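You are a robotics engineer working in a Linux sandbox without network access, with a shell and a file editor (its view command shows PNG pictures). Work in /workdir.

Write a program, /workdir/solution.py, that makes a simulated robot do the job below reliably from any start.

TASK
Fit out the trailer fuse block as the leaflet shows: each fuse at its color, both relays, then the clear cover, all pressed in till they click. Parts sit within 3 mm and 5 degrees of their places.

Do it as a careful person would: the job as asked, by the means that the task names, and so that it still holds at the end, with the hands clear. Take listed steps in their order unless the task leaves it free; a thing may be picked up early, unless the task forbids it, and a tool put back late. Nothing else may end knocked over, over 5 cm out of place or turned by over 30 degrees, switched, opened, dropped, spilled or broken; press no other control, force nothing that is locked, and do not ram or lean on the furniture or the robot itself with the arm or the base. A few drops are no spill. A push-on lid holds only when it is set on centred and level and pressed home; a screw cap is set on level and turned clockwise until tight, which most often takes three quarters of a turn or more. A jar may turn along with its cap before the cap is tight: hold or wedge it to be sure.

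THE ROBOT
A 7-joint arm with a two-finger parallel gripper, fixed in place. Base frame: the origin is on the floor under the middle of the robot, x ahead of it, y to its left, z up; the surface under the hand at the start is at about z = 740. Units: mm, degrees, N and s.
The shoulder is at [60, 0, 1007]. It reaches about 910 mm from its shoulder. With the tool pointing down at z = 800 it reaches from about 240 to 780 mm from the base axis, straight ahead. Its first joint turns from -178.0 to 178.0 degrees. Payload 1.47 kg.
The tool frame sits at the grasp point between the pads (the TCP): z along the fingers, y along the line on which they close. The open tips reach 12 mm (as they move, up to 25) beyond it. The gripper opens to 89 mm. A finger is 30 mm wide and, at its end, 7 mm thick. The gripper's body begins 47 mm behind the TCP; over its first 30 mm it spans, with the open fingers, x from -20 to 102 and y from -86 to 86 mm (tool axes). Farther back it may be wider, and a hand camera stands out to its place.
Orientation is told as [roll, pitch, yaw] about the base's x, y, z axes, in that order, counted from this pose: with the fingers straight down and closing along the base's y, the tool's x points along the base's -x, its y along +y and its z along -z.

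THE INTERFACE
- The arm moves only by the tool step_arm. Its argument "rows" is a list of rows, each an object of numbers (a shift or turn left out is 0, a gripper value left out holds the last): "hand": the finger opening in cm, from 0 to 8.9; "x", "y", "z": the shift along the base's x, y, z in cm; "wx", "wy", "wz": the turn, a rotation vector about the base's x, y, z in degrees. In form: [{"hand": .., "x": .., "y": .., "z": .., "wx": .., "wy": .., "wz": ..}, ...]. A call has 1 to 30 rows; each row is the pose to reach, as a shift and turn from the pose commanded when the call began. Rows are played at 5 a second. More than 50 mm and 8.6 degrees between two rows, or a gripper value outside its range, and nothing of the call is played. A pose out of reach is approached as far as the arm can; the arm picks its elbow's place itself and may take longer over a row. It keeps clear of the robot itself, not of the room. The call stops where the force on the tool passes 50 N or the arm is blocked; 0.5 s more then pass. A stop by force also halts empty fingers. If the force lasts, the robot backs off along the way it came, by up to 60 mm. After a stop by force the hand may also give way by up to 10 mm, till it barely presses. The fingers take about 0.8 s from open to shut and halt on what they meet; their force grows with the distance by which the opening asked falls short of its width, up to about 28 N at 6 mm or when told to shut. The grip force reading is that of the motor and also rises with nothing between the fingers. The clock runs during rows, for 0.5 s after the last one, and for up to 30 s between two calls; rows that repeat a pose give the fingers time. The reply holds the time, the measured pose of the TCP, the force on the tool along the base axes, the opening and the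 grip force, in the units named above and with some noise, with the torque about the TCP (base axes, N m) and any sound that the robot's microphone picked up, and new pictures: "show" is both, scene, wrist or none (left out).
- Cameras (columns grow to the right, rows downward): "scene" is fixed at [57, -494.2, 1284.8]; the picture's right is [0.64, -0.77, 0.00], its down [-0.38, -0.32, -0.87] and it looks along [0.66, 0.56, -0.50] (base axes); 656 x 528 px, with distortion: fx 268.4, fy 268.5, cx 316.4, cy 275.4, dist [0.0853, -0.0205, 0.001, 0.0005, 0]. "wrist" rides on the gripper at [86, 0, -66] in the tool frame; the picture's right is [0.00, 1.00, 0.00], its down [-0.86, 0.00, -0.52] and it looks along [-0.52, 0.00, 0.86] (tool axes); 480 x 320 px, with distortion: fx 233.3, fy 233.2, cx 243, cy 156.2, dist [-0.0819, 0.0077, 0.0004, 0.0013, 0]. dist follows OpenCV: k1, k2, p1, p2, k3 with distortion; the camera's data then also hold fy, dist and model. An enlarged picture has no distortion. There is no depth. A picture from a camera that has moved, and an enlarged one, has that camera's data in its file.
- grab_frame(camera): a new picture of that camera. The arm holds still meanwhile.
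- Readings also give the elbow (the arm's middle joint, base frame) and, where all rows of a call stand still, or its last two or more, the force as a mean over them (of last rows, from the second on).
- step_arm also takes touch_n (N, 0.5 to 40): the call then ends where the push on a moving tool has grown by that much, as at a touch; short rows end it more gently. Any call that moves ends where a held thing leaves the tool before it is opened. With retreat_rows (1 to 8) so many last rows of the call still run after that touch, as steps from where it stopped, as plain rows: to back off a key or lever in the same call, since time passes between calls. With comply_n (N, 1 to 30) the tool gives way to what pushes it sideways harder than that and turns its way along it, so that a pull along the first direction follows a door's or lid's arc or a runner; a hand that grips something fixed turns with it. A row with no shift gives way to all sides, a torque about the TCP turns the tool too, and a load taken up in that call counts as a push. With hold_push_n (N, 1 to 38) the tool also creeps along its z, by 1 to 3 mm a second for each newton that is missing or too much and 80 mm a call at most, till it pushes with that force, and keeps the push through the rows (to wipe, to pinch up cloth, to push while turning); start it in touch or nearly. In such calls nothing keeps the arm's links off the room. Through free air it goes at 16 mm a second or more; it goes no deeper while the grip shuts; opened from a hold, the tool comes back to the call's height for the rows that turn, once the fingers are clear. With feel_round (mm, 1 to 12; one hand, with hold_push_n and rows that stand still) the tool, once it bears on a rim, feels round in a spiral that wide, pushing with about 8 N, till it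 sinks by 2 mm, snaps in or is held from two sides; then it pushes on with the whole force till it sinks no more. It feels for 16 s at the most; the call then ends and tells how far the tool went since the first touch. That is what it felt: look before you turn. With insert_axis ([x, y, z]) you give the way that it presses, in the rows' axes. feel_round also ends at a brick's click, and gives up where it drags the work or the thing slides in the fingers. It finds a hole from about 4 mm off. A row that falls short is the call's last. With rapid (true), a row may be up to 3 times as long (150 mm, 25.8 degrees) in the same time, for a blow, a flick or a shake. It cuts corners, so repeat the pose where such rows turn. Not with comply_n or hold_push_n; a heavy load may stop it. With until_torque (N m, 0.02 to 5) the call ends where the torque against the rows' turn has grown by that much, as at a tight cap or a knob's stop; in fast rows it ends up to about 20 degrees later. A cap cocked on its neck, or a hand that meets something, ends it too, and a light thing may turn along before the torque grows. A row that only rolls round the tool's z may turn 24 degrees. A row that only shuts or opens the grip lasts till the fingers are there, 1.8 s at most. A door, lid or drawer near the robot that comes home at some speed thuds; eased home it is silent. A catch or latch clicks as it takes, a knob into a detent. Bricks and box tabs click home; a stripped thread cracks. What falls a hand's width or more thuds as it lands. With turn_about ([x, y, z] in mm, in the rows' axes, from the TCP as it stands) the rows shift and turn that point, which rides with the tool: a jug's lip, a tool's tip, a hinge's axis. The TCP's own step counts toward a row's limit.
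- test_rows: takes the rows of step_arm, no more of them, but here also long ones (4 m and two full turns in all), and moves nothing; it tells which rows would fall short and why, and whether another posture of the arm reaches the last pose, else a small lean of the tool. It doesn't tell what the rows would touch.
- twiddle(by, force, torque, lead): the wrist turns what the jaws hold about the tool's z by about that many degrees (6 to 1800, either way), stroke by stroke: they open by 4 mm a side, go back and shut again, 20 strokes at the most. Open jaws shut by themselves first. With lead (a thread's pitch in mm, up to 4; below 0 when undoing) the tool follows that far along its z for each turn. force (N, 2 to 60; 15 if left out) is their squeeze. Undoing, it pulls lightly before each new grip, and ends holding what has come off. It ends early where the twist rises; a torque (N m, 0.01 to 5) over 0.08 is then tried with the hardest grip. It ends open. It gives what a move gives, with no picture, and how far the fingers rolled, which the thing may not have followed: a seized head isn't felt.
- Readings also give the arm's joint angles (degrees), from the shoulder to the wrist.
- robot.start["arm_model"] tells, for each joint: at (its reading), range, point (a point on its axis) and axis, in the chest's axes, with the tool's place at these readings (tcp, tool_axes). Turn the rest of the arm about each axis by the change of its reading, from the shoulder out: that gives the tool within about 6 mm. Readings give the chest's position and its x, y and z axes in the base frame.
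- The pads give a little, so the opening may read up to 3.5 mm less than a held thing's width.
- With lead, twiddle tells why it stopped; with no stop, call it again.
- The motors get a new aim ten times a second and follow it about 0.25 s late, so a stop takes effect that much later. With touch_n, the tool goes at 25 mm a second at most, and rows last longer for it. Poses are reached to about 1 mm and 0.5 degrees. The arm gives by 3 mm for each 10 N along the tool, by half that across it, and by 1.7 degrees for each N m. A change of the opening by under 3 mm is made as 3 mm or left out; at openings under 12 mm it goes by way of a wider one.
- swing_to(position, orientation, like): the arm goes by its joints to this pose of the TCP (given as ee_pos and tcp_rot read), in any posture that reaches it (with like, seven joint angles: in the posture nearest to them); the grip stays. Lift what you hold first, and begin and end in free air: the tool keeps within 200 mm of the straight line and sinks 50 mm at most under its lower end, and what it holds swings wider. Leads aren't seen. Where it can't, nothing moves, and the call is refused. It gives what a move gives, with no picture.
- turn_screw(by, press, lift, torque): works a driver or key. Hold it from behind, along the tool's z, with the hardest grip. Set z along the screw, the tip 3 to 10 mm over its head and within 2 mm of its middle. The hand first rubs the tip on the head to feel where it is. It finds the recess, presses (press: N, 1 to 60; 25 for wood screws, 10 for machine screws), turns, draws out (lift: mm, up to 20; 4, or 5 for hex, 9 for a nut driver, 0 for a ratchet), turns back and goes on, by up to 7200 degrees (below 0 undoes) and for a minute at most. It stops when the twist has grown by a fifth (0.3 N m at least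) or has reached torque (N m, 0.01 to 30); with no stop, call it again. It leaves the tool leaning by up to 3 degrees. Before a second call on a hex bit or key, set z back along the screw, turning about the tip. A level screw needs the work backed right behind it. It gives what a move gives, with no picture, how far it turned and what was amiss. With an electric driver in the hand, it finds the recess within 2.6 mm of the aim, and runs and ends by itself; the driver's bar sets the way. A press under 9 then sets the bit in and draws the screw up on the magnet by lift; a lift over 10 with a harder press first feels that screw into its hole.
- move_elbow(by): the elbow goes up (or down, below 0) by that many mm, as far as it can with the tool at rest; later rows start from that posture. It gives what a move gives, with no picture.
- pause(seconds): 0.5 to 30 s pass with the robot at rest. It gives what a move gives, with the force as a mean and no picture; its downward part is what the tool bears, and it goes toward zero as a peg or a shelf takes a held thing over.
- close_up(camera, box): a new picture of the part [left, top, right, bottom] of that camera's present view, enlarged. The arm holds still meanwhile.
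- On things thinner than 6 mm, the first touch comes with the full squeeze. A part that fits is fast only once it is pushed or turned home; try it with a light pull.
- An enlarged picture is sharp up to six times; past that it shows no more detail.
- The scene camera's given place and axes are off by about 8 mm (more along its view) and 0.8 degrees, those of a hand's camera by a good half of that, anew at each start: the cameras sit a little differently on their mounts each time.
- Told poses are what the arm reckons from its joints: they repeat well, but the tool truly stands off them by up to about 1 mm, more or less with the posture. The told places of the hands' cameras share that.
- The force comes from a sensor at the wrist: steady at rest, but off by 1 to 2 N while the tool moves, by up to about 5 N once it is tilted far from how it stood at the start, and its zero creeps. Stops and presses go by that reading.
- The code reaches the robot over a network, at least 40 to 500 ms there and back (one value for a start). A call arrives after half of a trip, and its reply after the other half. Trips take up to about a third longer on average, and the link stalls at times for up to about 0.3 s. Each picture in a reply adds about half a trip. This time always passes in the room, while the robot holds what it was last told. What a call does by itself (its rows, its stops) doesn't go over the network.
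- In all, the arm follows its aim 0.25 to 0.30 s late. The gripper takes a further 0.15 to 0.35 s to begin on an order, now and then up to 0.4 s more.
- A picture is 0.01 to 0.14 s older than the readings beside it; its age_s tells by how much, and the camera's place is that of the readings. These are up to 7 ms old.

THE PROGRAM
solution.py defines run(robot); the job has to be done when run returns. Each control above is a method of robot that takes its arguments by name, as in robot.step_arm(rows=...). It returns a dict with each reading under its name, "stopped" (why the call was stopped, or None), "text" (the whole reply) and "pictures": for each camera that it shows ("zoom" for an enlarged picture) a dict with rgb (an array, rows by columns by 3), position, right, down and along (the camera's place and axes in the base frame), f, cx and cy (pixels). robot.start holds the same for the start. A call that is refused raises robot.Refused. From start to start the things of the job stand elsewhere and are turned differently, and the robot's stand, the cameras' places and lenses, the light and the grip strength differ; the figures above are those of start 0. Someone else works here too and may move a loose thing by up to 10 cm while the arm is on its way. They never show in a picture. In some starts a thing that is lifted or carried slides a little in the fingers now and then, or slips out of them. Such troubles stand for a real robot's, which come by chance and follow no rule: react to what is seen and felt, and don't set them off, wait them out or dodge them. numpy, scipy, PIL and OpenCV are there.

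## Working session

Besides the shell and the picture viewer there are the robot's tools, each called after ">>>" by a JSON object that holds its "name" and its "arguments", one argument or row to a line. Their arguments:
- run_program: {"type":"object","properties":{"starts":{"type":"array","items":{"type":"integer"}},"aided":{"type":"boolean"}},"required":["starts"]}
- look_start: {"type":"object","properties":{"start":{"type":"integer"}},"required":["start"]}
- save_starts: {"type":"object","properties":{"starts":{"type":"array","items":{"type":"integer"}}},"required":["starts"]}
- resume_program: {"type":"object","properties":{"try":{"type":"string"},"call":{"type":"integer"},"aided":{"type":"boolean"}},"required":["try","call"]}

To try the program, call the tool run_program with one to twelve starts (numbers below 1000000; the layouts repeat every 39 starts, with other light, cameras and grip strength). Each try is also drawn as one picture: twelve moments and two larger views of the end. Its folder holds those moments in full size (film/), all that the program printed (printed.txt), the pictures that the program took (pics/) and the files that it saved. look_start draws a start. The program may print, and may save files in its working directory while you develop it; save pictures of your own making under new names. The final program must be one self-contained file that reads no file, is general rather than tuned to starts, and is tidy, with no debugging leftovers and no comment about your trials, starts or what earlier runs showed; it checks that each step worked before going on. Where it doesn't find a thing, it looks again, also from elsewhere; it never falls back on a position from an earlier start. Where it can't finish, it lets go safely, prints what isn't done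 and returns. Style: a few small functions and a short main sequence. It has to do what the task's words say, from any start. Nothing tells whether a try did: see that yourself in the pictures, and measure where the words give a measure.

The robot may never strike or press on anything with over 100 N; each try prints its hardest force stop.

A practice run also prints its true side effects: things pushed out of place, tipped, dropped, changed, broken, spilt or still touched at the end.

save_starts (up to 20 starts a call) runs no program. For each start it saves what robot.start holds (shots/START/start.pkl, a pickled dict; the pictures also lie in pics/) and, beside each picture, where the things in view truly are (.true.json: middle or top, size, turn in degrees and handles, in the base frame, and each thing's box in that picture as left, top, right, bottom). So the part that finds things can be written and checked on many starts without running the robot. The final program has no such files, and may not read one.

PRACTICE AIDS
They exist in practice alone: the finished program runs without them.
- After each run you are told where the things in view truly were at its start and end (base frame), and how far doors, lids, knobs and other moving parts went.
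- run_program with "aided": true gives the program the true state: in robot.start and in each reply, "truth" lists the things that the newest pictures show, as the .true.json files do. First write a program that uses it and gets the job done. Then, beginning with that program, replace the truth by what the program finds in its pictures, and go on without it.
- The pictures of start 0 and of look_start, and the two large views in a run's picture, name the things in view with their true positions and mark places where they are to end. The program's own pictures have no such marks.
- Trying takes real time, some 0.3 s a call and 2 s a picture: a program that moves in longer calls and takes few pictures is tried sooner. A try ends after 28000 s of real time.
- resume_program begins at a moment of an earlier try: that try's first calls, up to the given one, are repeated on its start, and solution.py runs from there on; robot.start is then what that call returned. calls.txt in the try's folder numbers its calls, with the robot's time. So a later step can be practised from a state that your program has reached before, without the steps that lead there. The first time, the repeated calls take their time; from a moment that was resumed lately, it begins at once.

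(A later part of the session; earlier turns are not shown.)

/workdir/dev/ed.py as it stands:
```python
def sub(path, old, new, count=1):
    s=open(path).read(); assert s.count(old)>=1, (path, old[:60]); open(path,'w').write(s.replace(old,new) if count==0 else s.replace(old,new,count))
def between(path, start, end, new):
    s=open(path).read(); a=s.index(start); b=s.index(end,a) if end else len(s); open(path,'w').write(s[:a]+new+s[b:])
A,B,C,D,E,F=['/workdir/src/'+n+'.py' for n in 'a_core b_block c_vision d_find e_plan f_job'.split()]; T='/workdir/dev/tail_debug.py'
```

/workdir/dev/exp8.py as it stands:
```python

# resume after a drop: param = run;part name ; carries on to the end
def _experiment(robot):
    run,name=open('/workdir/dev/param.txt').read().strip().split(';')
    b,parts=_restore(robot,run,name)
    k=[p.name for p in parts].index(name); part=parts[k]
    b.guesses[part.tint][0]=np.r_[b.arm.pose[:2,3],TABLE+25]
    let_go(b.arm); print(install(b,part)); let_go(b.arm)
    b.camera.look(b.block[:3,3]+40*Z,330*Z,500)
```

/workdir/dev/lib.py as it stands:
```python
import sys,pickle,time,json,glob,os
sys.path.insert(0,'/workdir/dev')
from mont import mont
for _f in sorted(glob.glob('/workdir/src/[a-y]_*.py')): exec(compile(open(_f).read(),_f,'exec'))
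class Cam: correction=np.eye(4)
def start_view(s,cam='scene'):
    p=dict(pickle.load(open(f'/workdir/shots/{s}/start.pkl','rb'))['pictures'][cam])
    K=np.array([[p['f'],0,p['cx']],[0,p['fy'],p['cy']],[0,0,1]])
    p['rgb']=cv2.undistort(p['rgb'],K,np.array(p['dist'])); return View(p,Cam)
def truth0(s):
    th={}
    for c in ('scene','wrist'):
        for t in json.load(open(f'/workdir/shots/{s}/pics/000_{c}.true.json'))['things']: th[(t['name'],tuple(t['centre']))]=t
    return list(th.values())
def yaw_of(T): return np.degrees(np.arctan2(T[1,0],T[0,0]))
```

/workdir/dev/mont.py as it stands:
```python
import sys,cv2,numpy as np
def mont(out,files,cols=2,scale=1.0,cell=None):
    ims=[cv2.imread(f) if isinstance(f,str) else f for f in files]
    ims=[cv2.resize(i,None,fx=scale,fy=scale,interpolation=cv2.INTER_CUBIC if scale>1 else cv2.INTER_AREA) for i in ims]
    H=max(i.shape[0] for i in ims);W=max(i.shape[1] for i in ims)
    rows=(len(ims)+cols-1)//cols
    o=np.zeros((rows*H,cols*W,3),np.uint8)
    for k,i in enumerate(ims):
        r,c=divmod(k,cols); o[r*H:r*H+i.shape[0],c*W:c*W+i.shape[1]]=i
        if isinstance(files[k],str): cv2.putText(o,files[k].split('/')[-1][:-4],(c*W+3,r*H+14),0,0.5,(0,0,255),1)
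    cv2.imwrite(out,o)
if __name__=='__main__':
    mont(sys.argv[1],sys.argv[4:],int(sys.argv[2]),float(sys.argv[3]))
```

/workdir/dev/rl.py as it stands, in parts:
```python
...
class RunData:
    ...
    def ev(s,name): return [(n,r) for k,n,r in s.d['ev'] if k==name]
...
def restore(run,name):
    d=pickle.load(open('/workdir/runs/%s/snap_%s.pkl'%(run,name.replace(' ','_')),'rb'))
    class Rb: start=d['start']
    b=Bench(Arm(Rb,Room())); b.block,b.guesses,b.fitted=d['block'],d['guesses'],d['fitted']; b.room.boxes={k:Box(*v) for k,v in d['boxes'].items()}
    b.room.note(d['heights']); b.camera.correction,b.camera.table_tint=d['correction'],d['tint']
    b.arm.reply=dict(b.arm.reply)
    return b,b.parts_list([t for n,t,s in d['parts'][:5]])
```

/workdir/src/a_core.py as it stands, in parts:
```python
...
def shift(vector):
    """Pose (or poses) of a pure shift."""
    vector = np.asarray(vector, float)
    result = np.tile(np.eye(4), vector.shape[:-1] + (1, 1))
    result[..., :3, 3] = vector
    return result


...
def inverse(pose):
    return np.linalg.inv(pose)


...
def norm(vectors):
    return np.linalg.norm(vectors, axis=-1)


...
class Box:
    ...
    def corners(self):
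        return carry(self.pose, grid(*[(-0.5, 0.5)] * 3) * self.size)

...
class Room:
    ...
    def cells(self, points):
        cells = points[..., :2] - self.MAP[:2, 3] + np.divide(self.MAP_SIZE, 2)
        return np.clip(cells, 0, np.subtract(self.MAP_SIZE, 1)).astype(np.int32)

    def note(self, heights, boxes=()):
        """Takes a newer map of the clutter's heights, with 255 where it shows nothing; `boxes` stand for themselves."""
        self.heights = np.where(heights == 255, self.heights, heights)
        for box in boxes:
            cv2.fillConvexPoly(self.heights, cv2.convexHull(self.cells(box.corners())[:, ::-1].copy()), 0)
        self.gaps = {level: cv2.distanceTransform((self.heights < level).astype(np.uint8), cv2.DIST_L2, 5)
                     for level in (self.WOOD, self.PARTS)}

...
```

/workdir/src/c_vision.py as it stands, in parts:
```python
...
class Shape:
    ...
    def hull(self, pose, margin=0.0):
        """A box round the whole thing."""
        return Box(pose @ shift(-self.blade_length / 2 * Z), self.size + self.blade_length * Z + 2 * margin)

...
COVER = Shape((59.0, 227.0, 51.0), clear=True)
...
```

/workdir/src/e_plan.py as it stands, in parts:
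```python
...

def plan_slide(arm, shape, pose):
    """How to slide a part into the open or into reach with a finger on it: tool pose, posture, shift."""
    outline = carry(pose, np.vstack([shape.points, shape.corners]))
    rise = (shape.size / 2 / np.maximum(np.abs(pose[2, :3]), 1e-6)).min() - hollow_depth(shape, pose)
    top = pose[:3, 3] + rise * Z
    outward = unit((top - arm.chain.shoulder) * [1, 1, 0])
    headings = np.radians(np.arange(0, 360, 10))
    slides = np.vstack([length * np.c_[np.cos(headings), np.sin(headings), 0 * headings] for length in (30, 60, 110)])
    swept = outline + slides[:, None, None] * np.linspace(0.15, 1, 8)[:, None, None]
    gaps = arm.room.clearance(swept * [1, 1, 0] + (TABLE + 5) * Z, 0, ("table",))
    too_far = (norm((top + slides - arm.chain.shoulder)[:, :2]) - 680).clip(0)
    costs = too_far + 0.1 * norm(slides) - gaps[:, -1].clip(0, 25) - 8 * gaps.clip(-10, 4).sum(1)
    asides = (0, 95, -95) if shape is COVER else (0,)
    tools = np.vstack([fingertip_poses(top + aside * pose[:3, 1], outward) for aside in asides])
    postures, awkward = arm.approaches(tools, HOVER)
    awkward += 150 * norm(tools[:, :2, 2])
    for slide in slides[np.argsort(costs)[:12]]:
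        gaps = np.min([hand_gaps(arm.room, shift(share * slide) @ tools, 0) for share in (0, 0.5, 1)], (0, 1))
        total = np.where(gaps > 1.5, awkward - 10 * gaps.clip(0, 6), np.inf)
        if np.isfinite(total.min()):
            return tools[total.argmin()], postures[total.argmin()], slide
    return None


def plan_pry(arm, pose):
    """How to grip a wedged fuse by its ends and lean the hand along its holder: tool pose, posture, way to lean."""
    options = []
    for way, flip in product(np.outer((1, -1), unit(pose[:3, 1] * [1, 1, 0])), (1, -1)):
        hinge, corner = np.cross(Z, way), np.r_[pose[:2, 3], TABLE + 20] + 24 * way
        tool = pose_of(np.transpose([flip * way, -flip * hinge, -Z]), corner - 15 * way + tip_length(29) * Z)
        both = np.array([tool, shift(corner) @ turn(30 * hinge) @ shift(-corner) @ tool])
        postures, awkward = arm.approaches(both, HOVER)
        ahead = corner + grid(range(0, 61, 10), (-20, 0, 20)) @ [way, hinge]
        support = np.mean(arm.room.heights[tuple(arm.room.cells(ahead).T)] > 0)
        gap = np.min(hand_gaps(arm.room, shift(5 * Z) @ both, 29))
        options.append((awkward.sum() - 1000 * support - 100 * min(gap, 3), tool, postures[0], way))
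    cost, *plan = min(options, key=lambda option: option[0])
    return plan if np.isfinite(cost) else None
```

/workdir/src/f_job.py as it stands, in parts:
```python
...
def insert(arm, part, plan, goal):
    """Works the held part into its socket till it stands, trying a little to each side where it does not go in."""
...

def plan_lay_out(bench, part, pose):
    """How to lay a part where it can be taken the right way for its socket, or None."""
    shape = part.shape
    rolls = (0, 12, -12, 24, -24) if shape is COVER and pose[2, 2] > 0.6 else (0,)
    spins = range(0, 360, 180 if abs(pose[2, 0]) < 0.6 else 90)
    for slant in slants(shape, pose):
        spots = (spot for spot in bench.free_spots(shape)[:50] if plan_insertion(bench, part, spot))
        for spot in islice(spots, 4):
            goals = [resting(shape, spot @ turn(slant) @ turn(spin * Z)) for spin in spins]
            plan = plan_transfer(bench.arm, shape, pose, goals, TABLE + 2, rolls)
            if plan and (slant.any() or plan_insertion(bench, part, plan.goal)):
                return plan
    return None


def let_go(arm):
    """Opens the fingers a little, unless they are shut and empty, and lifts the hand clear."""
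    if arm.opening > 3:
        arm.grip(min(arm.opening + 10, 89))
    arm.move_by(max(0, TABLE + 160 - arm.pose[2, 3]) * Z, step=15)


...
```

```bash
cd /workdir; cat dev/rl.py; cat dev/tail_debug.py; ls runs/052_start97 | head -20; cat dev/build.sh
```

```text
from lib import *
class RunData:
    def __init__(s,run):
        s.d=d=pickle.load(open(f'/workdir/runs/{run}/data.pkl','rb'))
        class C: correction=d['correction']; table_tint=d['tint']; table_grey=np.median([np.median(p[0]['rgb'].mean(-1)) for p in d['pics'][1:7]])
        s.cam=C; s.block=d['block']
    def view(s,n): return View(s.d['pics'][n-1][0],s.cam)     # n = pic count after the shot
    def tool(s,n): return s.d['pics'][n-1][1]
    def truth(s,n): return s.d['pics'][n-1][2]
    def ev(s,name): return [(n,r) for k,n,r in s.d['ev'] if k==name]
def draw(v,shape,T,col=(0,0,255),im=None):
    im=v.rgb[:,:,::-1].copy() if im is None else im; w,_=shape.seen_from(carry(inverse(T),v.pose[:3,3])[None])
    for u,k in zip(v.project(carry(T,shape.points)),w[0]):
        if k>0.1 and abs(u).max()<1e4: cv2.circle(im,(int(u[0]*8),int(u[1]*8)),16,col,-1,cv2.LINE_AA,3)
    return im
def label(im,t):
    im=np.ascontiguousarray(im); cv2.putText(im,str(t),(5,25),0,0.8,(0,0,255),2); return im
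def restore(run,name):
    d=pickle.load(open('/workdir/runs/%s/snap_%s.pkl'%(run,name.replace(' ','_')),'rb'))
    class Rb: start=d['start']
    b=Bench(Arm(Rb,Room())); b.block,b.guesses,b.fitted=d['block'],d['guesses'],d['fitted']; b.room.boxes={k:Box(*v) for k,v in d['boxes'].items()}
    b.room.note(d['heights']); b.camera.correction,b.camera.table_tint=d['correction'],d['tint']
    b.arm.reply=dict(b.arm.reply)
    return b,b.parts_list([t for n,t,s in d['parts'][:5]])


# ---- debug harness
import pickle, functools, time as _time, traceback
_LOG=open('log.txt','w'); _PICS=[]; _STATE={}
def _fmt(x):
    if isinstance(x,np.ndarray):
        if x.shape==(4,4): return 'P(%s r%s)'%(x[:3,3].round(1).tolist(),turn_between(np.eye(4),x).round(0).astype(int).tolist())
        return str(x.round(1).tolist()) if x.size<10 else 'arr%s'%(x.shape,)
    if isinstance(x,(float,np.floating)): return '%.2f'%x
    if isinstance(x,(tuple,list)): return '('+', '.join(_fmt(y) for y in x[:4])+')'
    if isinstance(x,Part): return x.name
    if isinstance(x,Transfer): return 'T(grasp %s z%s w%.0f o%.0f goal %s q%s q%s)'%(carry(x.grasp,25*Z).round(1).tolist(),x.grasp[:3,2].round(2).tolist(),x.widths[0]+4,x.opening,_fmt(x.goal),x.pick_posture.round().astype(int).tolist(),x.place_posture.round().astype(int).tolist())
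    if isinstance(x,(str,int,bool,type(None))): return str(x)
    return ''
def _say(*a): print(*a,file=_LOG,flush=True)
def _trace(owner,name,args=True):
    f=owner[name] if isinstance(owner,dict) else getattr(owner,name)
    @functools.wraps(f)
    def g(*a,**k):
        t=_time.process_time()
        try: r=f(*a,**k)
        except Setback as e: _say(name,'!!',e); raise
        _say(name,*[_fmt(x) for x in a if args and _fmt(x)],'->',_fmt(r),'[pic %d call %d cpu %.1f]'%(len(_PICS),_STATE['n'],_time.process_time()-t)); _STATE.setdefault('ev',[]).append((name,len(_PICS),r if name in('fit_part','fit_cover','check_place','seen_in_hand') else None)); return r
    if isinstance(owner,dict): owner[name]=g
    else: setattr(owner,name,g)
for _n in 'match_block calibrate fit_leaflet fit_part fit_cover plan_transfer plan_slide plan_pry pick_up'.split(): _trace(globals(),_n,False)
for _n in 'touch_down lifts_holder check_place insert press_home slide_out pry_out plan_lay_out put_down install'.split(): _trace(globals(),_n)
_trace(Bench,'inspect')
class _Robot:
    def __init__(s,r): s._r=r; s.start=r.start; s.Refused=r.Refused; _STATE['n']=0
    def __getattr__(s,n):
        f=getattr(s._r,n)
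        def g(**k):
            _STATE['n']+=1
            try: r=f(**k)
            except s.Refused as e: _say('REFUSED',n,np.round(k.get('like',[])).tolist(),e); raise
            if n=='close_up': _PICS.append((r['pictures']['zoom'],_STATE['bench'].arm.pose,r.get('truth')))
            else:
                ex=[l[:110] for l in r['text'].split('\n') if l.split(':')[0] not in('time','ee_pos','tcp_rot','contact_force','wrist_torque','grip_width','finger_force','joint angles','elbow','chest position','chest axes',"joints allow a turn about the tool's z of",'stops so far','mean force')]
                _say('    .',_STATE['n'],n[:5],{a:b for a,b in k.items() if a not in('rows','position','orientation','like')} or '',r['time'],r['ee_pos'],r['tcp_rot'],'F',r['contact_force'],'w',r['grip_width'],np.round(r['joint angles']).astype(int).tolist(),ex or '')
            return r
        return g
_init=Bench.__init__
def _binit(s,*a): _STATE['bench']=s; _init(s,*a)
Bench.__init__=_binit
def _snapshot(b,name):
    pickle.dump(dict(block=b.block,guesses=b.guesses,fitted=b.fitted,boxes={k:(v.pose,v.size) for k,v in b.room.boxes.items()},heights=b.room.heights,
        correction=b.camera.correction,tint=b.camera.table_tint,grey=b.camera.table_grey,start={k:v for k,v in _STATE.setdefault('start0',b.arm.robot.start).items()},aim=b.arm.aim,time=b.arm.reply['time'],
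        parts=[(p.name,p.tint,p.seat) for p in _STATE.get('parts',[])]),open('snap_%s.pkl'%name.replace(' ','_'),'wb'))
    _say('SNAP',name,'time',b.arm.reply['time'])
def _restore(robot,run,name):
    d=pickle.load(open('/workdir/runs/%s/snap_%s.pkl'%(run,name.replace(' ','_')),'rb'))
    now=robot.start; robot.start=d['start']; _STATE['start0']=d['start']
    b=Bench(Arm(robot,Room())); b.arm.reply=now if 'ee_pos' in now else robot.pause(seconds=0.5); b.arm.aim=b.arm.pose
    b.block,b.guesses,b.fitted=d['block'],d['guesses'],d['fitted']; b.room.boxes={k:Box(*v) for k,v in d['boxes'].items()}
    b.room.note(d['heights']); b.camera.correction,b.camera.table_tint=d['correction'],d['tint']; b.camera.table_grey=d.get('grey') or np.median([np.median(p[0]['rgb'].mean(-1)) for p in pickle.load(open('/workdir/runs/%s/data.pkl'%run,'rb'))['pics'][1:7]])
    parts=_STATE['parts']=b.parts_list([t for n,t,s in d['parts'][:5]])
    return b,parts
_inst=install
def install(b,p): _snapshot(b,p.name); return _inst(b,p)
_gb=Bench.get_bearings
def _gb2(s,*a):
    _STATE['parts']=_gb(s,*a); return _STATE['parts']
Bench.get_bearings=_gb2
_run=run
def run(robot):
    try: globals().get('_experiment',_run)(_Robot(robot))
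    finally:
        if 'truth' in robot.start and not globals().get('_experiment'):
            b=_STATE['bench']
            try:
                b.camera.look(b.block[:3,3]+40*Z,330*Z,500); th=_PICS[-1][2]; th=th['things'] if isinstance(th,dict) else th
                _say('END',' '.join('%s:%s,t%s'%(t['name'][:6].strip(),carry(inverse(b.block),t['centre']).round().astype(int).tolist(),t['tilt']) for t in th if norm((t['centre']-b.block[:3,3])[:2])<115))
            except Setback: pass
        b=_STATE['bench']
        pickle.dump(dict(pics=_PICS,block=b.block,correction=b.camera.correction,tint=b.camera.table_tint,ev=_STATE.get('ev'),heights=b.room.heights,boxes={k:(v.pose,v.size) for k,v in b.room.boxes.items()}),open('data.pkl','wb'))
calls.txt
data.pkl
film
film.png
log.txt
pics
printed.txt
snap_cover.pkl
solution.py
#!/bin/bash
cd /workdir; cat src/[a-y]_*.py "$@" > solution.py; python -m py_compile solution.py && wc -l solution.py
```

```bash
cd /workdir; cat dev/lib.py | head -30; cat > dev/t_slide9.py <<'EOF'
from rl import *
import matplotlib
EOF
cat > dev/t_slide9.py <<'EOF'
from rl import *
b,parts=restore('052_start97','cover')
R=RunData('052_start97')
b.room.boxes={k:Box(*v) for k,v in R.d['boxes'].items()}; b.room.heights=R.d['heights']; b.room.note(R.d['heights'])
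print(b.room.boxes.keys())
pose=R.ev('fit_cover')[-1][1][0]
print(inverse(b.block)@pose)
for k in ('leaflet','board','wires'): print(k,(inverse(b.block)@b.room.boxes[k].pose).round(2),b.room.boxes[k].size)
im=np.full((1400,2200,3),255,np.uint8); im[b.room.heights>0]=(200,200,255)
for k,box in b.room.boxes.items():
    if k in('robot','mast','back','left','right'): continue
    cv2.polylines(im,[cv2.convexHull(b.room.cells(box.corners())[:,::-1].copy())],True,(0,0,0),2)
cv2.polylines(im,[cv2.convexHull(b.room.cells(COVER.hull(pose).corners())[:,::-1].copy())],True,(0,160,0),2)
t=time.time(); p=plan_slide(b.arm,COVER,pose); print(p[2],time.time()-t)
cv2.polylines(im,[cv2.convexHull(b.room.cells(COVER.hull(shift(p[2])@pose).corners())[:,::-1].copy())],True,(255,0,0),2)
cv2.imwrite('/workdir/dev/o.png',im[200:1200,900:2100][::-1,::-1])
EOF
cd dev; python t_slide9.py
```

```text
import sys,pickle,time,json,glob,os
sys.path.insert(0,'/workdir/dev')
from mont import mont
for _f in sorted(glob.glob('/workdir/src/[a-y]_*.py')): exec(compile(open(_f).read(),_f,'exec'))
class Cam: correction=np.eye(4)
def start_view(s,cam='scene'):
    p=dict(pickle.load(open(f'/workdir/shots/{s}/start.pkl','rb'))['pictures'][cam])
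    K=np.array([[p['f'],0,p['cx']],[0,p['fy'],p['cy']],[0,0,1]])
    p['rgb']=cv2.undistort(p['rgb'],K,np.array(p['dist'])); return View(p,Cam)
def truth0(s):
    th={}
    for c in ('scene','wrist'):
        for t in json.load(open(f'/workdir/shots/{s}/pics/000_{c}.true.json'))['things']: th[(t['name'],tuple(t['centre']))]=t
    return list(th.values())
def yaw_of(T): return np.degrees(np.arctan2(T[1,0],T[0,0]))
dict_keys(['robot', 'mast', 'leaflet', 'board', 'wires', 'base', 'bar', 'back', 'left', 'right', 'green fuse', 'blue fuse', 'yellow fuse', 'red fuse', 'orange fuse', 'relay 1', 'relay 2'])
[[ 9.87372907e-01  1.58413161e-01  1.13827065e-04  1.31873319e+02]
 [ 1.58413159e-01 -9.87372914e-01  2.20455341e-05 -5.58056777e+01]
 [ 1.15882063e-04 -3.73545819e-06 -9.99999993e-01  2.55038423e+01]
 [ 0.00000000e+00  0.00000000e+00  0.00000000e+00  1.00000000e+00]]
leaflet [[ 8.9000e-01 -1.1000e-01  4.5000e-01  3.1710e+02]
 [ 1.0000e-01  9.9000e-01  5.0000e-02 -1.1033e+02]
 [-4.5000e-01  0.0000e+00  8.9000e-01  9.9310e+01]
 [ 0.0000e+00  0.0000e+00  0.0000e+00  1.0000e+00]] (150, 426, 303)
board [[ 1.   0.   0.   7.5]
 [-0.   1.   0.  -0. ]
 [ 0.   0.   1.   5.5]
 [ 0.   0.   0.   1. ]] (137, 274, 11)
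wires [[ 1.   0.   0.  46.5]
 [-0.   1.   0.  -0. ]
 [ 0.   0.   1.  12. ]
 [ 0.   0.   0.   1. ]] (43, 254, 24)
[-22.98133329  19.28362829   0.        ] 0.5662281513214111
```

View /workdir/dev/o.png

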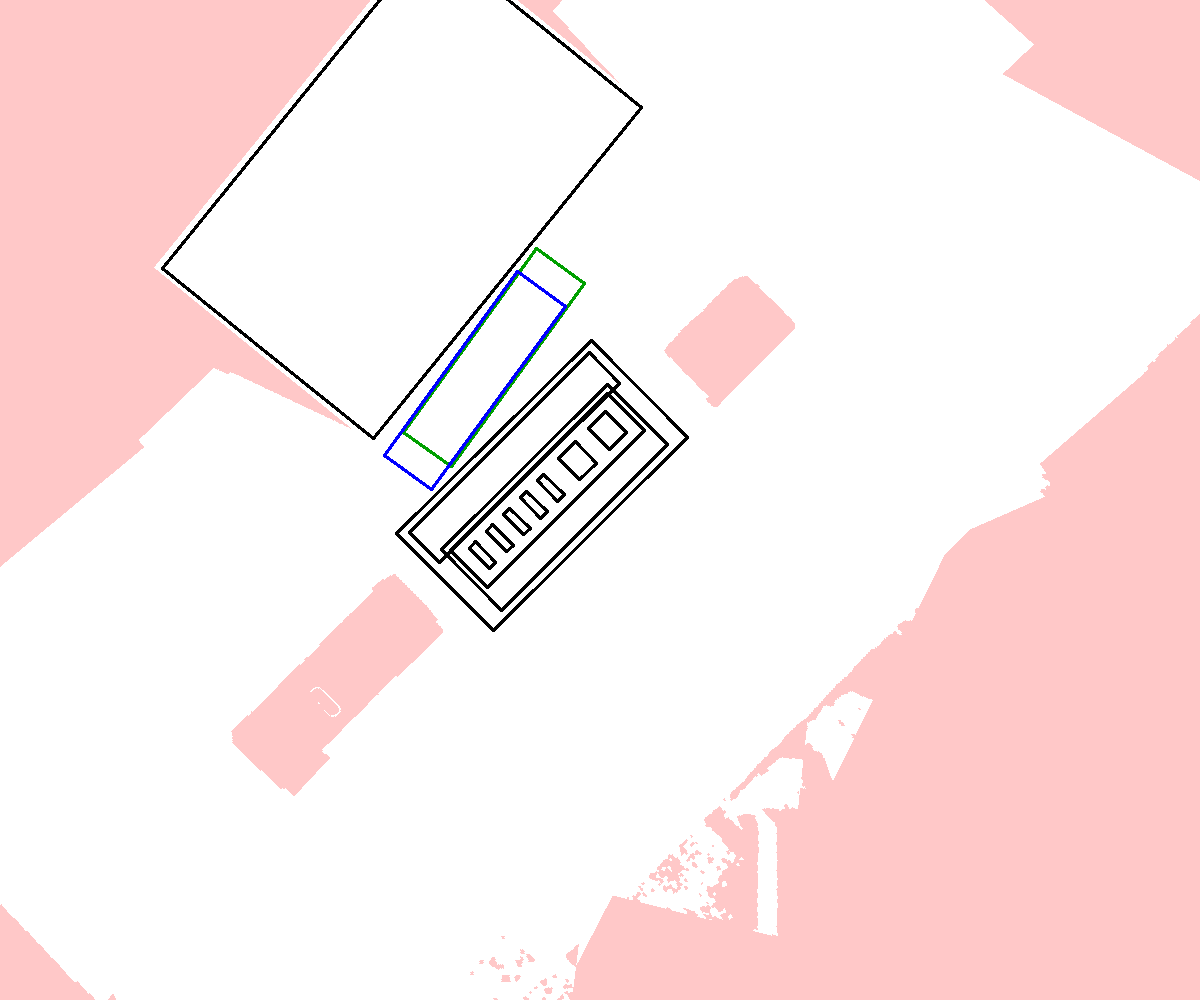

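```bash
cd /workdir/dev; cat > t_slide10.py <<'EOF'
from rl import *
import inspect
b,parts=restore('052_start97','cover')
R=RunData('052_start97')
b.room.boxes={k:Box(*v) for k,v in R.d['boxes'].items()}; b.room.heights=R.d['heights']; b.room.note(R.d['heights'])
pose0=R.ev('fit_cover')[-1][1][0]
src=open('/workdir/src/e_plan.py').read()
s=src[src.index('def plan_slide'):src.index('def plan_pry')].replace('(30, 60, 110)',sys.argv[1])
exec(s)
pose=pose0
for k in range(4):
    p=plan_slide(b.arm,COVER,pose)
    if p is None: print('none'); break
    pose=shift(p[2])@pose; print(p[2].round(), pose[:3,3].round(), norm(pose[:2,3]-[60,0]))
    t=plan_lay_out(b,parts[-1],pose); print('  layout',t is not None)
    if t: break
# where could it be taken?
for d in (100,160,220,280,340):
    for sgn in (1,-1):
        q=shift(sgn*d*b.block[:3,1])@pose0
        print(sgn*d, q[:3,3].round(), round(norm(q[:2,3]-[60,0])), plan_lay_out(b,parts[-1],q) is not None, flush=True)
EOF
timeout 550 python t_slide10.py "(30,60,110,200,300)"
```

```text
[-23.  19.   0.] [619. 525. 766.] 767.185659415924
  layout False
[ 23. -19.   0.] [642. 506. 766.] 771.3124154441082
  layout False
[-23.  19.   0.] [619. 525. 766.] 767.185659415924
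  layout False
[ 23. -19.   0.] [642. 506. 766.] 771.3124154441082
  layout False
100 [572. 577. 766.] 771 False
-100 [713. 435. 766.] 784 False
160 [529. 619. 766.] 777 False
-160 [755. 393. 766.] 798 False
220 [487. 662. 766.] 788 False
-220 [797. 350. 766.] 816 False
280 [445. 704. 766.] 803 False
-280 [840. 307. 766.] 838 False
340 [402. 747. 766.] 822 False
-340 [882. 265. 766.] 864 False
```

```bash
cd /workdir/dev; cat > t_slide11.py <<'EOF'
from rl import *
b,parts=restore('052_start97','cover')
R=RunData('052_start97')
b.room.boxes={k:Box(*v) for k,v in R.d['boxes'].items()}; b.room.heights=R.d['heights']; b.room.note(R.d['heights'])
src=open('/workdir/src/f_job.py').read()
s=src[src.index('def plan_lay_out'):src.index('def let_go')].replace('shape is COVER and pose[2, 2] > 0.6','shape is COVER and abs(pose[2, 2]) > 0.6')
exec(s)
poses=[r[0] for n,r in R.ev('fit_cover')]
k=int(sys.argv[1]); pose=poses[k]
t0=time.time(); t=plan_lay_out(b,parts[-1],pose); print(k,pose[:3,3].round(),t is not None,time.time()-t0, None if t is None else (t.goal[2,2].round(2),t.widths, (pose@t.grasp)[:3,2].round(2)))
EOF
nproc; for k in 0 1 2 5 9 15; do OMP_NUM_THREADS=1 timeout 500 python t_slide11.py $k & done; wait
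```

```text
2
0 [513. 452. 755.] True 33.59658646583557 (np.float64(1.0), (np.float64(55.0), np.float64(69.3)), array([ 0.02, -0.03, -1.  ]))
1 [715. 455. 766.] True 39.276164293289185 (np.float64(-1.0), (np.float64(55.0), np.float64(77.1)), array([ 0.24,  0.33, -0.91]))
5 [637. 519. 766.] True 41.802101850509644 (np.float64(-1.0), (np.float64(55.0), np.float64(69.3)), array([ 0.21,  0.11, -0.97]))
15 [620. 523. 766.] True 42.16660475730896 (np.float64(-1.0), (np.float64(55.0), np.float64(69.3)), array([ 0.15,  0.15, -0.98]))
9 [630. 519. 766.] True 42.07604932785034 (np.float64(-1.0), (np.float64(55.0), np.float64(69.3)), array([ 0.2 ,  0.11, -0.97]))
2 [664. 474. 766.] True 42.20315670967102 (np.float64(-1.0), (np.float64(55.0), np.float64(69.3)), array([ 0.21,  0.09, -0.97]))
```

```bash
cd /workdir; python - <<'EOF'
import sys; sys.path.insert(0,'/workdir/dev')
from ed import *
sub(F,'if shape is COVER and pose[2, 2] > 0.6 else (0,)','if shape is COVER and abs(pose[2, 2]) > 0.6 else (0,)')
EOF
dev/build.sh dev/tail_debug.py dev/exp8.py; cat dev/param.txt
```

```text
1543 solution.py
051_start97;cover
```

>>> {"name": "resume_program", "arguments": {
  "try": "051_start97",
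  "call": 667,
  "aided": true
}}

```text
start 97: the program ran to its end; ended at 1544 s after 210 calls; force stops 0; side effects: none; picture: runs/053_start97/film.png
truly, at the start (base frame, mm): red fuse middle [109.0, 646.0, 744.0], turned -148.0 degrees; yellow fuse middle [171.0, 579.0, 744.0], turned -156.0 degrees; green fuse middle [216.0, 542.0, 744.0], turned 164.0 degrees; orange fuse middle [289.0, 573.0, 744.0], turned 93.0 degrees; blue fuse middle [306.0, 457.0, 744.0], turned 50.0 degrees; relay middle [405.0, 332.0, 752.0], turned -26.0 degrees; relay middle [562.0, 213.0, 752.0], turned -16.0 degrees; fuse block cover middle [801.0, 285.0, 765.0], turned -32.0 degrees; purple fuse middle [299.0, 677.0, 765.0], turned -45.0 degrees; fuse holder middle [311.0, 665.0, 750.0], turned -45.0 degrees
truly, at the end (base frame, mm): red fuse middle [495.0, 467.0, 785.0], turned -45.0 degrees; yellow fuse middle [478.0, 484.0, 785.0], turned -45.0 degrees; green fuse middle [444.0, 518.0, 785.0], turned 135.0 degrees; orange fuse middle [512.0, 450.0, 785.0], turned -45.0 degrees; blue fuse middle [461.0, 501.0, 786.0], turned -45.0 degrees; relay middle [569.0, 392.0, 789.0], turned -45.0 degrees; relay middle [539.0, 423.0, 789.0], turned -45.0 degrees; fuse block cover middle [509.0, 453.0, 790.0], turned -45.0 degrees; relay holder middle [661.0, 265.0, 750.0], turned -45.0 degrees; purple fuse middle [299.0, 677.0, 765.0], turned -45.0 degrees; fuse holder middle [311.0, 665.0, 750.0], turned -45.0 degrees; leaflet middle [788.0, 570.0, 873.0], turned -39.0 degrees
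cover: the held thing left the tool; the commanded pose is now the measured one
cover: the held thing left the tool; the commanded pose is now the measured one
True
```

```bash
cd /workdir; echo -n "051_start84;relay 2" > dev/param.txt; grep -v "^    \." runs/053_start97/log.txt | grep -v plan_transfer | cut -c1-200 | tail -50
```

```text
SNAP cover time 1174.3
fit_cover -> (P([509.6, 453.1, 749.6] r[0, 0, 45]), 0.00) [pic 4 call 13 cpu 3.3]
inspect cover [485.9, 475.5, 765.0] 1 -> None [pic 4 call 13 cpu 3.6]
fit_cover -> (P([715.0, 455.3, 765.5] r[164, 74, 0]), 0.64) [pic 9 call 28 cpu 3.3]
inspect cover [716.9, 337.4, 775.0] 1 -> P([715.0, 455.3, 765.5] r[164, 74, 0]) [pic 9 call 28 cpu 3.8]
plan_lay_out cover P([715.0, 455.3, 765.5] r[164, 74, 0]) -> T(grasp [2.6, -0.4, 5.8] z[0.41, -0.03, 0.91] w59 o87 goal P([381.8, 283.0, 765.5] r[69, -166, 0]) q[34, 61, -2, 53, 14, 44, 66] q[44, 22, 
touch_down P([710.3, 449.3, 782.6] r[-147, 55, -9]) 0 3 -> 0.03 [pic 9 call 33 cpu 0.0]
pick_up -> P([0.0, 0.0, 20.1] r[-21, -17, -88]) [pic 9 call 34 cpu 0.0]
touch_down P([387.1, 289.3, 783.8] r[-64, -156, 35]) 10 3 -> 0.67 [pic 9 call 42 cpu 0.0]
fit_cover -> (P([384.5, 285.6, 765.5] r[-166, -69, 0]), 0.63) [pic 13 call 58 cpu 3.5]
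inspect cover [381.9, 283.3, 765.0] 1 -> P([384.5, 285.6, 765.5] r[-166, -69, 0]) [pic 13 call 58 cpu 4.0]
plan_lay_out cover P([384.5, 285.6, 765.5] r[-166, -69, 0]) -> T(grasp [-0.8, 79.8, 3.7] z[-0.1, -0.88, 0.46] w59 o79 goal P([381.8, 283.0, 843.3] r[47, 20, 42]) q[6, 41, 2, 95, 39, 95, -136] q[80, 21
touch_down P([457.6, 214.7, 773.3] r[-52, -106, -16]) 0 3 -> -0.07 [pic 13 call 65 cpu 0.0]
pick_up -> P([40.1, 0.0, 94.4] r[-55, -39, 74]) [pic 13 call 66 cpu 0.0]
fit_cover -> (P([362.0, 277.6, 765.5] r[-168, -64, 0]), 0.63) [pic 19 call 90 cpu 3.4]
inspect cover [349.8, 318.3, 765.0] 1 -> P([362.0, 277.6, 765.5] r[-168, -64, 0]) [pic 19 call 90 cpu 4.1]
plan_lay_out cover P([362.0, 277.6, 765.5] r[-168, -64, 0]) -> T(grasp [-0.8, 79.8, 3.7] z[-0.1, -0.88, 0.46] w59 o79 goal P([381.8, 283.0, 843.3] r[47, 20, 42]) q[5, 35, 1, 105, 41, 91, -138] q[80, 2
touch_down P([431.0, 202.6, 773.3] r[-55, -105, -18]) 0 3 -> 0.43 [pic 19 call 97 cpu 0.0]
pick_up -> P([39.4, 0.0, 95.5] r[-55, -39, 74]) [pic 19 call 98 cpu 0.0]
touch_down P([331.4, 336.4, 916.0] r[56, 100, -28]) 10 3 -> 5.72 [pic 19 call 107 cpu 0.0]
fit_cover -> (P([346.5, 357.6, 765.5] r[0, 0, 40]), 0.63) [pic 25 call 129 cpu 3.3]
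inspect cover [382.2, 283.4, 765.0] 1 -> P([346.5, 357.6, 765.5] r[0, 0, 40]) [pic 25 call 129 cpu 4.0]
touch_down P([346.9, 357.3, 784.0] r[-75, -162, -1]) 0 3 -> 0.09 [pic 25 call 135 cpu 0.0]
pick_up -> P([-0.2, 0.0, 18.9] r[126, 126, 2]) [pic 25 call 136 cpu 0.0]
fit_cover -> (P([355.1, 417.1, 765.5] r[0, 0, 50]), 0.59) [pic 35 call 173 cpu 3.2]
inspect cover [356.4, 416.6, 765.5] 1 -> P([355.1, 417.1, 765.5] r[0, 0, 50]) [pic 35 call 173 cpu 3.6]
touch_down P([355.5, 416.8, 784.0] r[-61, -167, -1]) 0 3 -> -0.42 [pic 35 call 179 cpu 0.0]
pick_up -> P([0.2, 0.0, 18.4] r[126, 126, 2]) [pic 35 call 180 cpu 0.0]
touch_down P([510.0, 451.8, 810.4] r[-68, -164, -1]) 0 4 -> -0.19 [pic 35 call 189 cpu 0.0]
insert cover T(grasp [0.0, 0.4, -6.5] z[-0.0, 0.03, -1.0] w59 o71 goal P([509.4, 452.4, 792.0] r[0, 0, 45]) q[53, 17, 1, 118, 2, 45, -88] q[44, 38, 1, 80, 2, 62, -91]) P([510.0, 451.8, 810.4] r[-68, -
touch_down P([509.4, 452.4, 839.8] r[166, 69, 0]) 5 3 -> 0.80 [pic 35 call 201 cpu 0.0]
press_home cover -> None [pic 35 call 205 cpu 0.4]
install cover -> True [pic 35 call 205 cpu 50.3]
```

>>> {"name": "resume_program", "arguments": {
  "try": "051_start84",
  "call": 610,
  "aided": true
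}}

```text
start 84: the program ran to its end; ended at 1035 s after 29 calls; force stops 3, the hardest at 51 N; side effects: none; picture: runs/054_start84/film.png
truly, at the start (base frame, mm): red fuse middle [270.0, 449.0, 744.0], turned 75.0 degrees; yellow fuse middle [184.0, 593.0, 744.0], turned -6.0 degrees; green fuse middle [301.0, 392.0, 744.0], turned -40.0 degrees; orange fuse middle [362.0, 330.0, 744.0], turned -115.0 degrees; blue fuse middle [372.0, 518.0, 744.0], turned -20.0 degrees; relay middle [568.0, 243.0, 752.0], turned -124.0 degrees; relay middle [533.0, 127.0, 752.0], turned 179.0 degrees; fuse block cover middle [865.0, 200.0, 765.0], turned -52.0 degrees; purple fuse middle [369.0, 606.0, 765.0], turned -45.0 degrees; fuse holder middle [382.0, 594.0, 750.0], turned -45.0 degrees
truly, at the end (base frame, mm): red fuse middle [566.0, 396.0, 785.0], turned -45.0 degrees; yellow fuse middle [549.0, 413.0, 786.0], turned -45.0 degrees; green fuse middle [515.0, 447.0, 786.0], turned 135.0 degrees; orange fuse middle [583.0, 379.0, 786.0], turned -45.0 degrees; blue fuse middle [532.0, 430.0, 786.0], turned -45.0 degrees; relay middle [640.0, 322.0, 789.0], turned 135.0 degrees; relay middle [610.0, 352.0, 789.0], turned 135.0 degrees; fuse block cover middle [865.0, 200.0, 765.0], turned -52.0 degrees; relay holder middle [732.0, 194.0, 750.0], turned -45.0 degrees; purple fuse middle [369.0, 606.0, 765.0], turned -45.0 degrees; fuse holder middle [382.0, 594.0, 750.0], turned -45.0 degrees; leaflet middle [824.0, 576.0, 873.0], turned -59.0 degrees
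True
```

```bash
cd /workdir; ls runs | tail -3; grep -v "^    \." runs/054_start84/log.txt | cut -c1-200; echo -n "051_start92;relay 1" > dev/param.txt; tail -5 solution.py
```

```text
052_start97
053_start97
054_start84
SNAP relay 2 time 991.9
fit_part -> (P([640.3, 318.7, 802.3] r[0, 0, 45]), 0.82) [pic 4 call 14 cpu 2.8]
inspect relay 2 [631.0, 329.5, 765.0] 1 -> P([640.3, 318.7, 802.3] r[0, 0, 45]) [pic 4 call 14 cpu 3.4]
touch_down P([640.0, 320.3, 832.7] r[166, 69, 0]) 5 3 -> 8.10 [pic 4 call 19 cpu 0.0]
press_home relay 2 -> None [pic 4 call 24 cpu 0.0]
install relay 2 -> True [pic 4 call 24 cpu 3.4]
    b,parts=_restore(robot,run,name)
    k=[p.name for p in parts].index(name); part=parts[k]
    b.guesses[part.tint][0]=np.r_[b.arm.pose[:2,3],TABLE+25]
    let_go(b.arm); print(install(b,part)); let_go(b.arm)
    b.camera.look(b.block[:3,3]+40*Z,330*Z,500)
```

>>> {"name": "resume_program", "arguments": {
  "try": "051_start92",
  "call": 692,
  "aided": true
}}

```text
start 92: the program ran to its end; ended at 1344 s after 72 calls; force stops 1, the hardest at 62 N; side effects: none; picture: runs/055_start92/film.png
truly, at the start (base frame, mm): red fuse middle [484.0, 307.0, 744.0], turned 10.0 degrees; yellow fuse middle [542.0, 276.0, 744.0], turned -62.0 degrees; green fuse middle [343.0, 102.0, 744.0], turned 45.0 degrees; orange fuse middle [604.0, 52.0, 744.0], turned -174.0 degrees; blue fuse middle [386.0, -15.0, 744.0], turned 34.0 degrees; relay middle [437.0, -300.0, 752.0], turned -156.0 degrees; relay middle [409.0, -395.0, 752.0], turned 29.0 degrees; fuse block cover middle [801.0, -427.0, 765.0], turned 179.0 degrees; purple fuse middle [540.0, 168.0, 765.0], turned -90.0 degrees; fuse holder middle [540.0, 150.0, 750.0], turned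 -90.0 degrees
truly, at the end (base frame, mm): red fuse middle [530.0, -120.0, 785.0], turned -90.0 degrees; yellow fuse middle [530.0, -96.0, 786.0], turned -90.0 degrees; green fuse middle [530.0, -48.0, 786.0], turned -90.0 degrees; orange fuse middle [530.0, -144.0, 786.0], turned -90.0 degrees; blue fuse middle [530.0, -72.0, 785.0], turned -90.0 degrees; relay middle [408.0, -62.0, 752.0], turned -11.0 degrees; relay middle [530.0, -182.0, 789.0], turned -90.0 degrees; fuse block cover middle [801.0, -427.0, 765.0], turned 179.0 degrees; relay holder middle [505.0, -380.0, 750.0], turned -90.0 degrees; leaflet middle [805.0, -93.0, 873.0], turned -106.0 degrees; purple fuse middle [540.0, 168.0, 765.0], turned -90.0 degrees; fuse holder middle [540.0, 150.0, 750.0], turned -90.0 degrees
True
```

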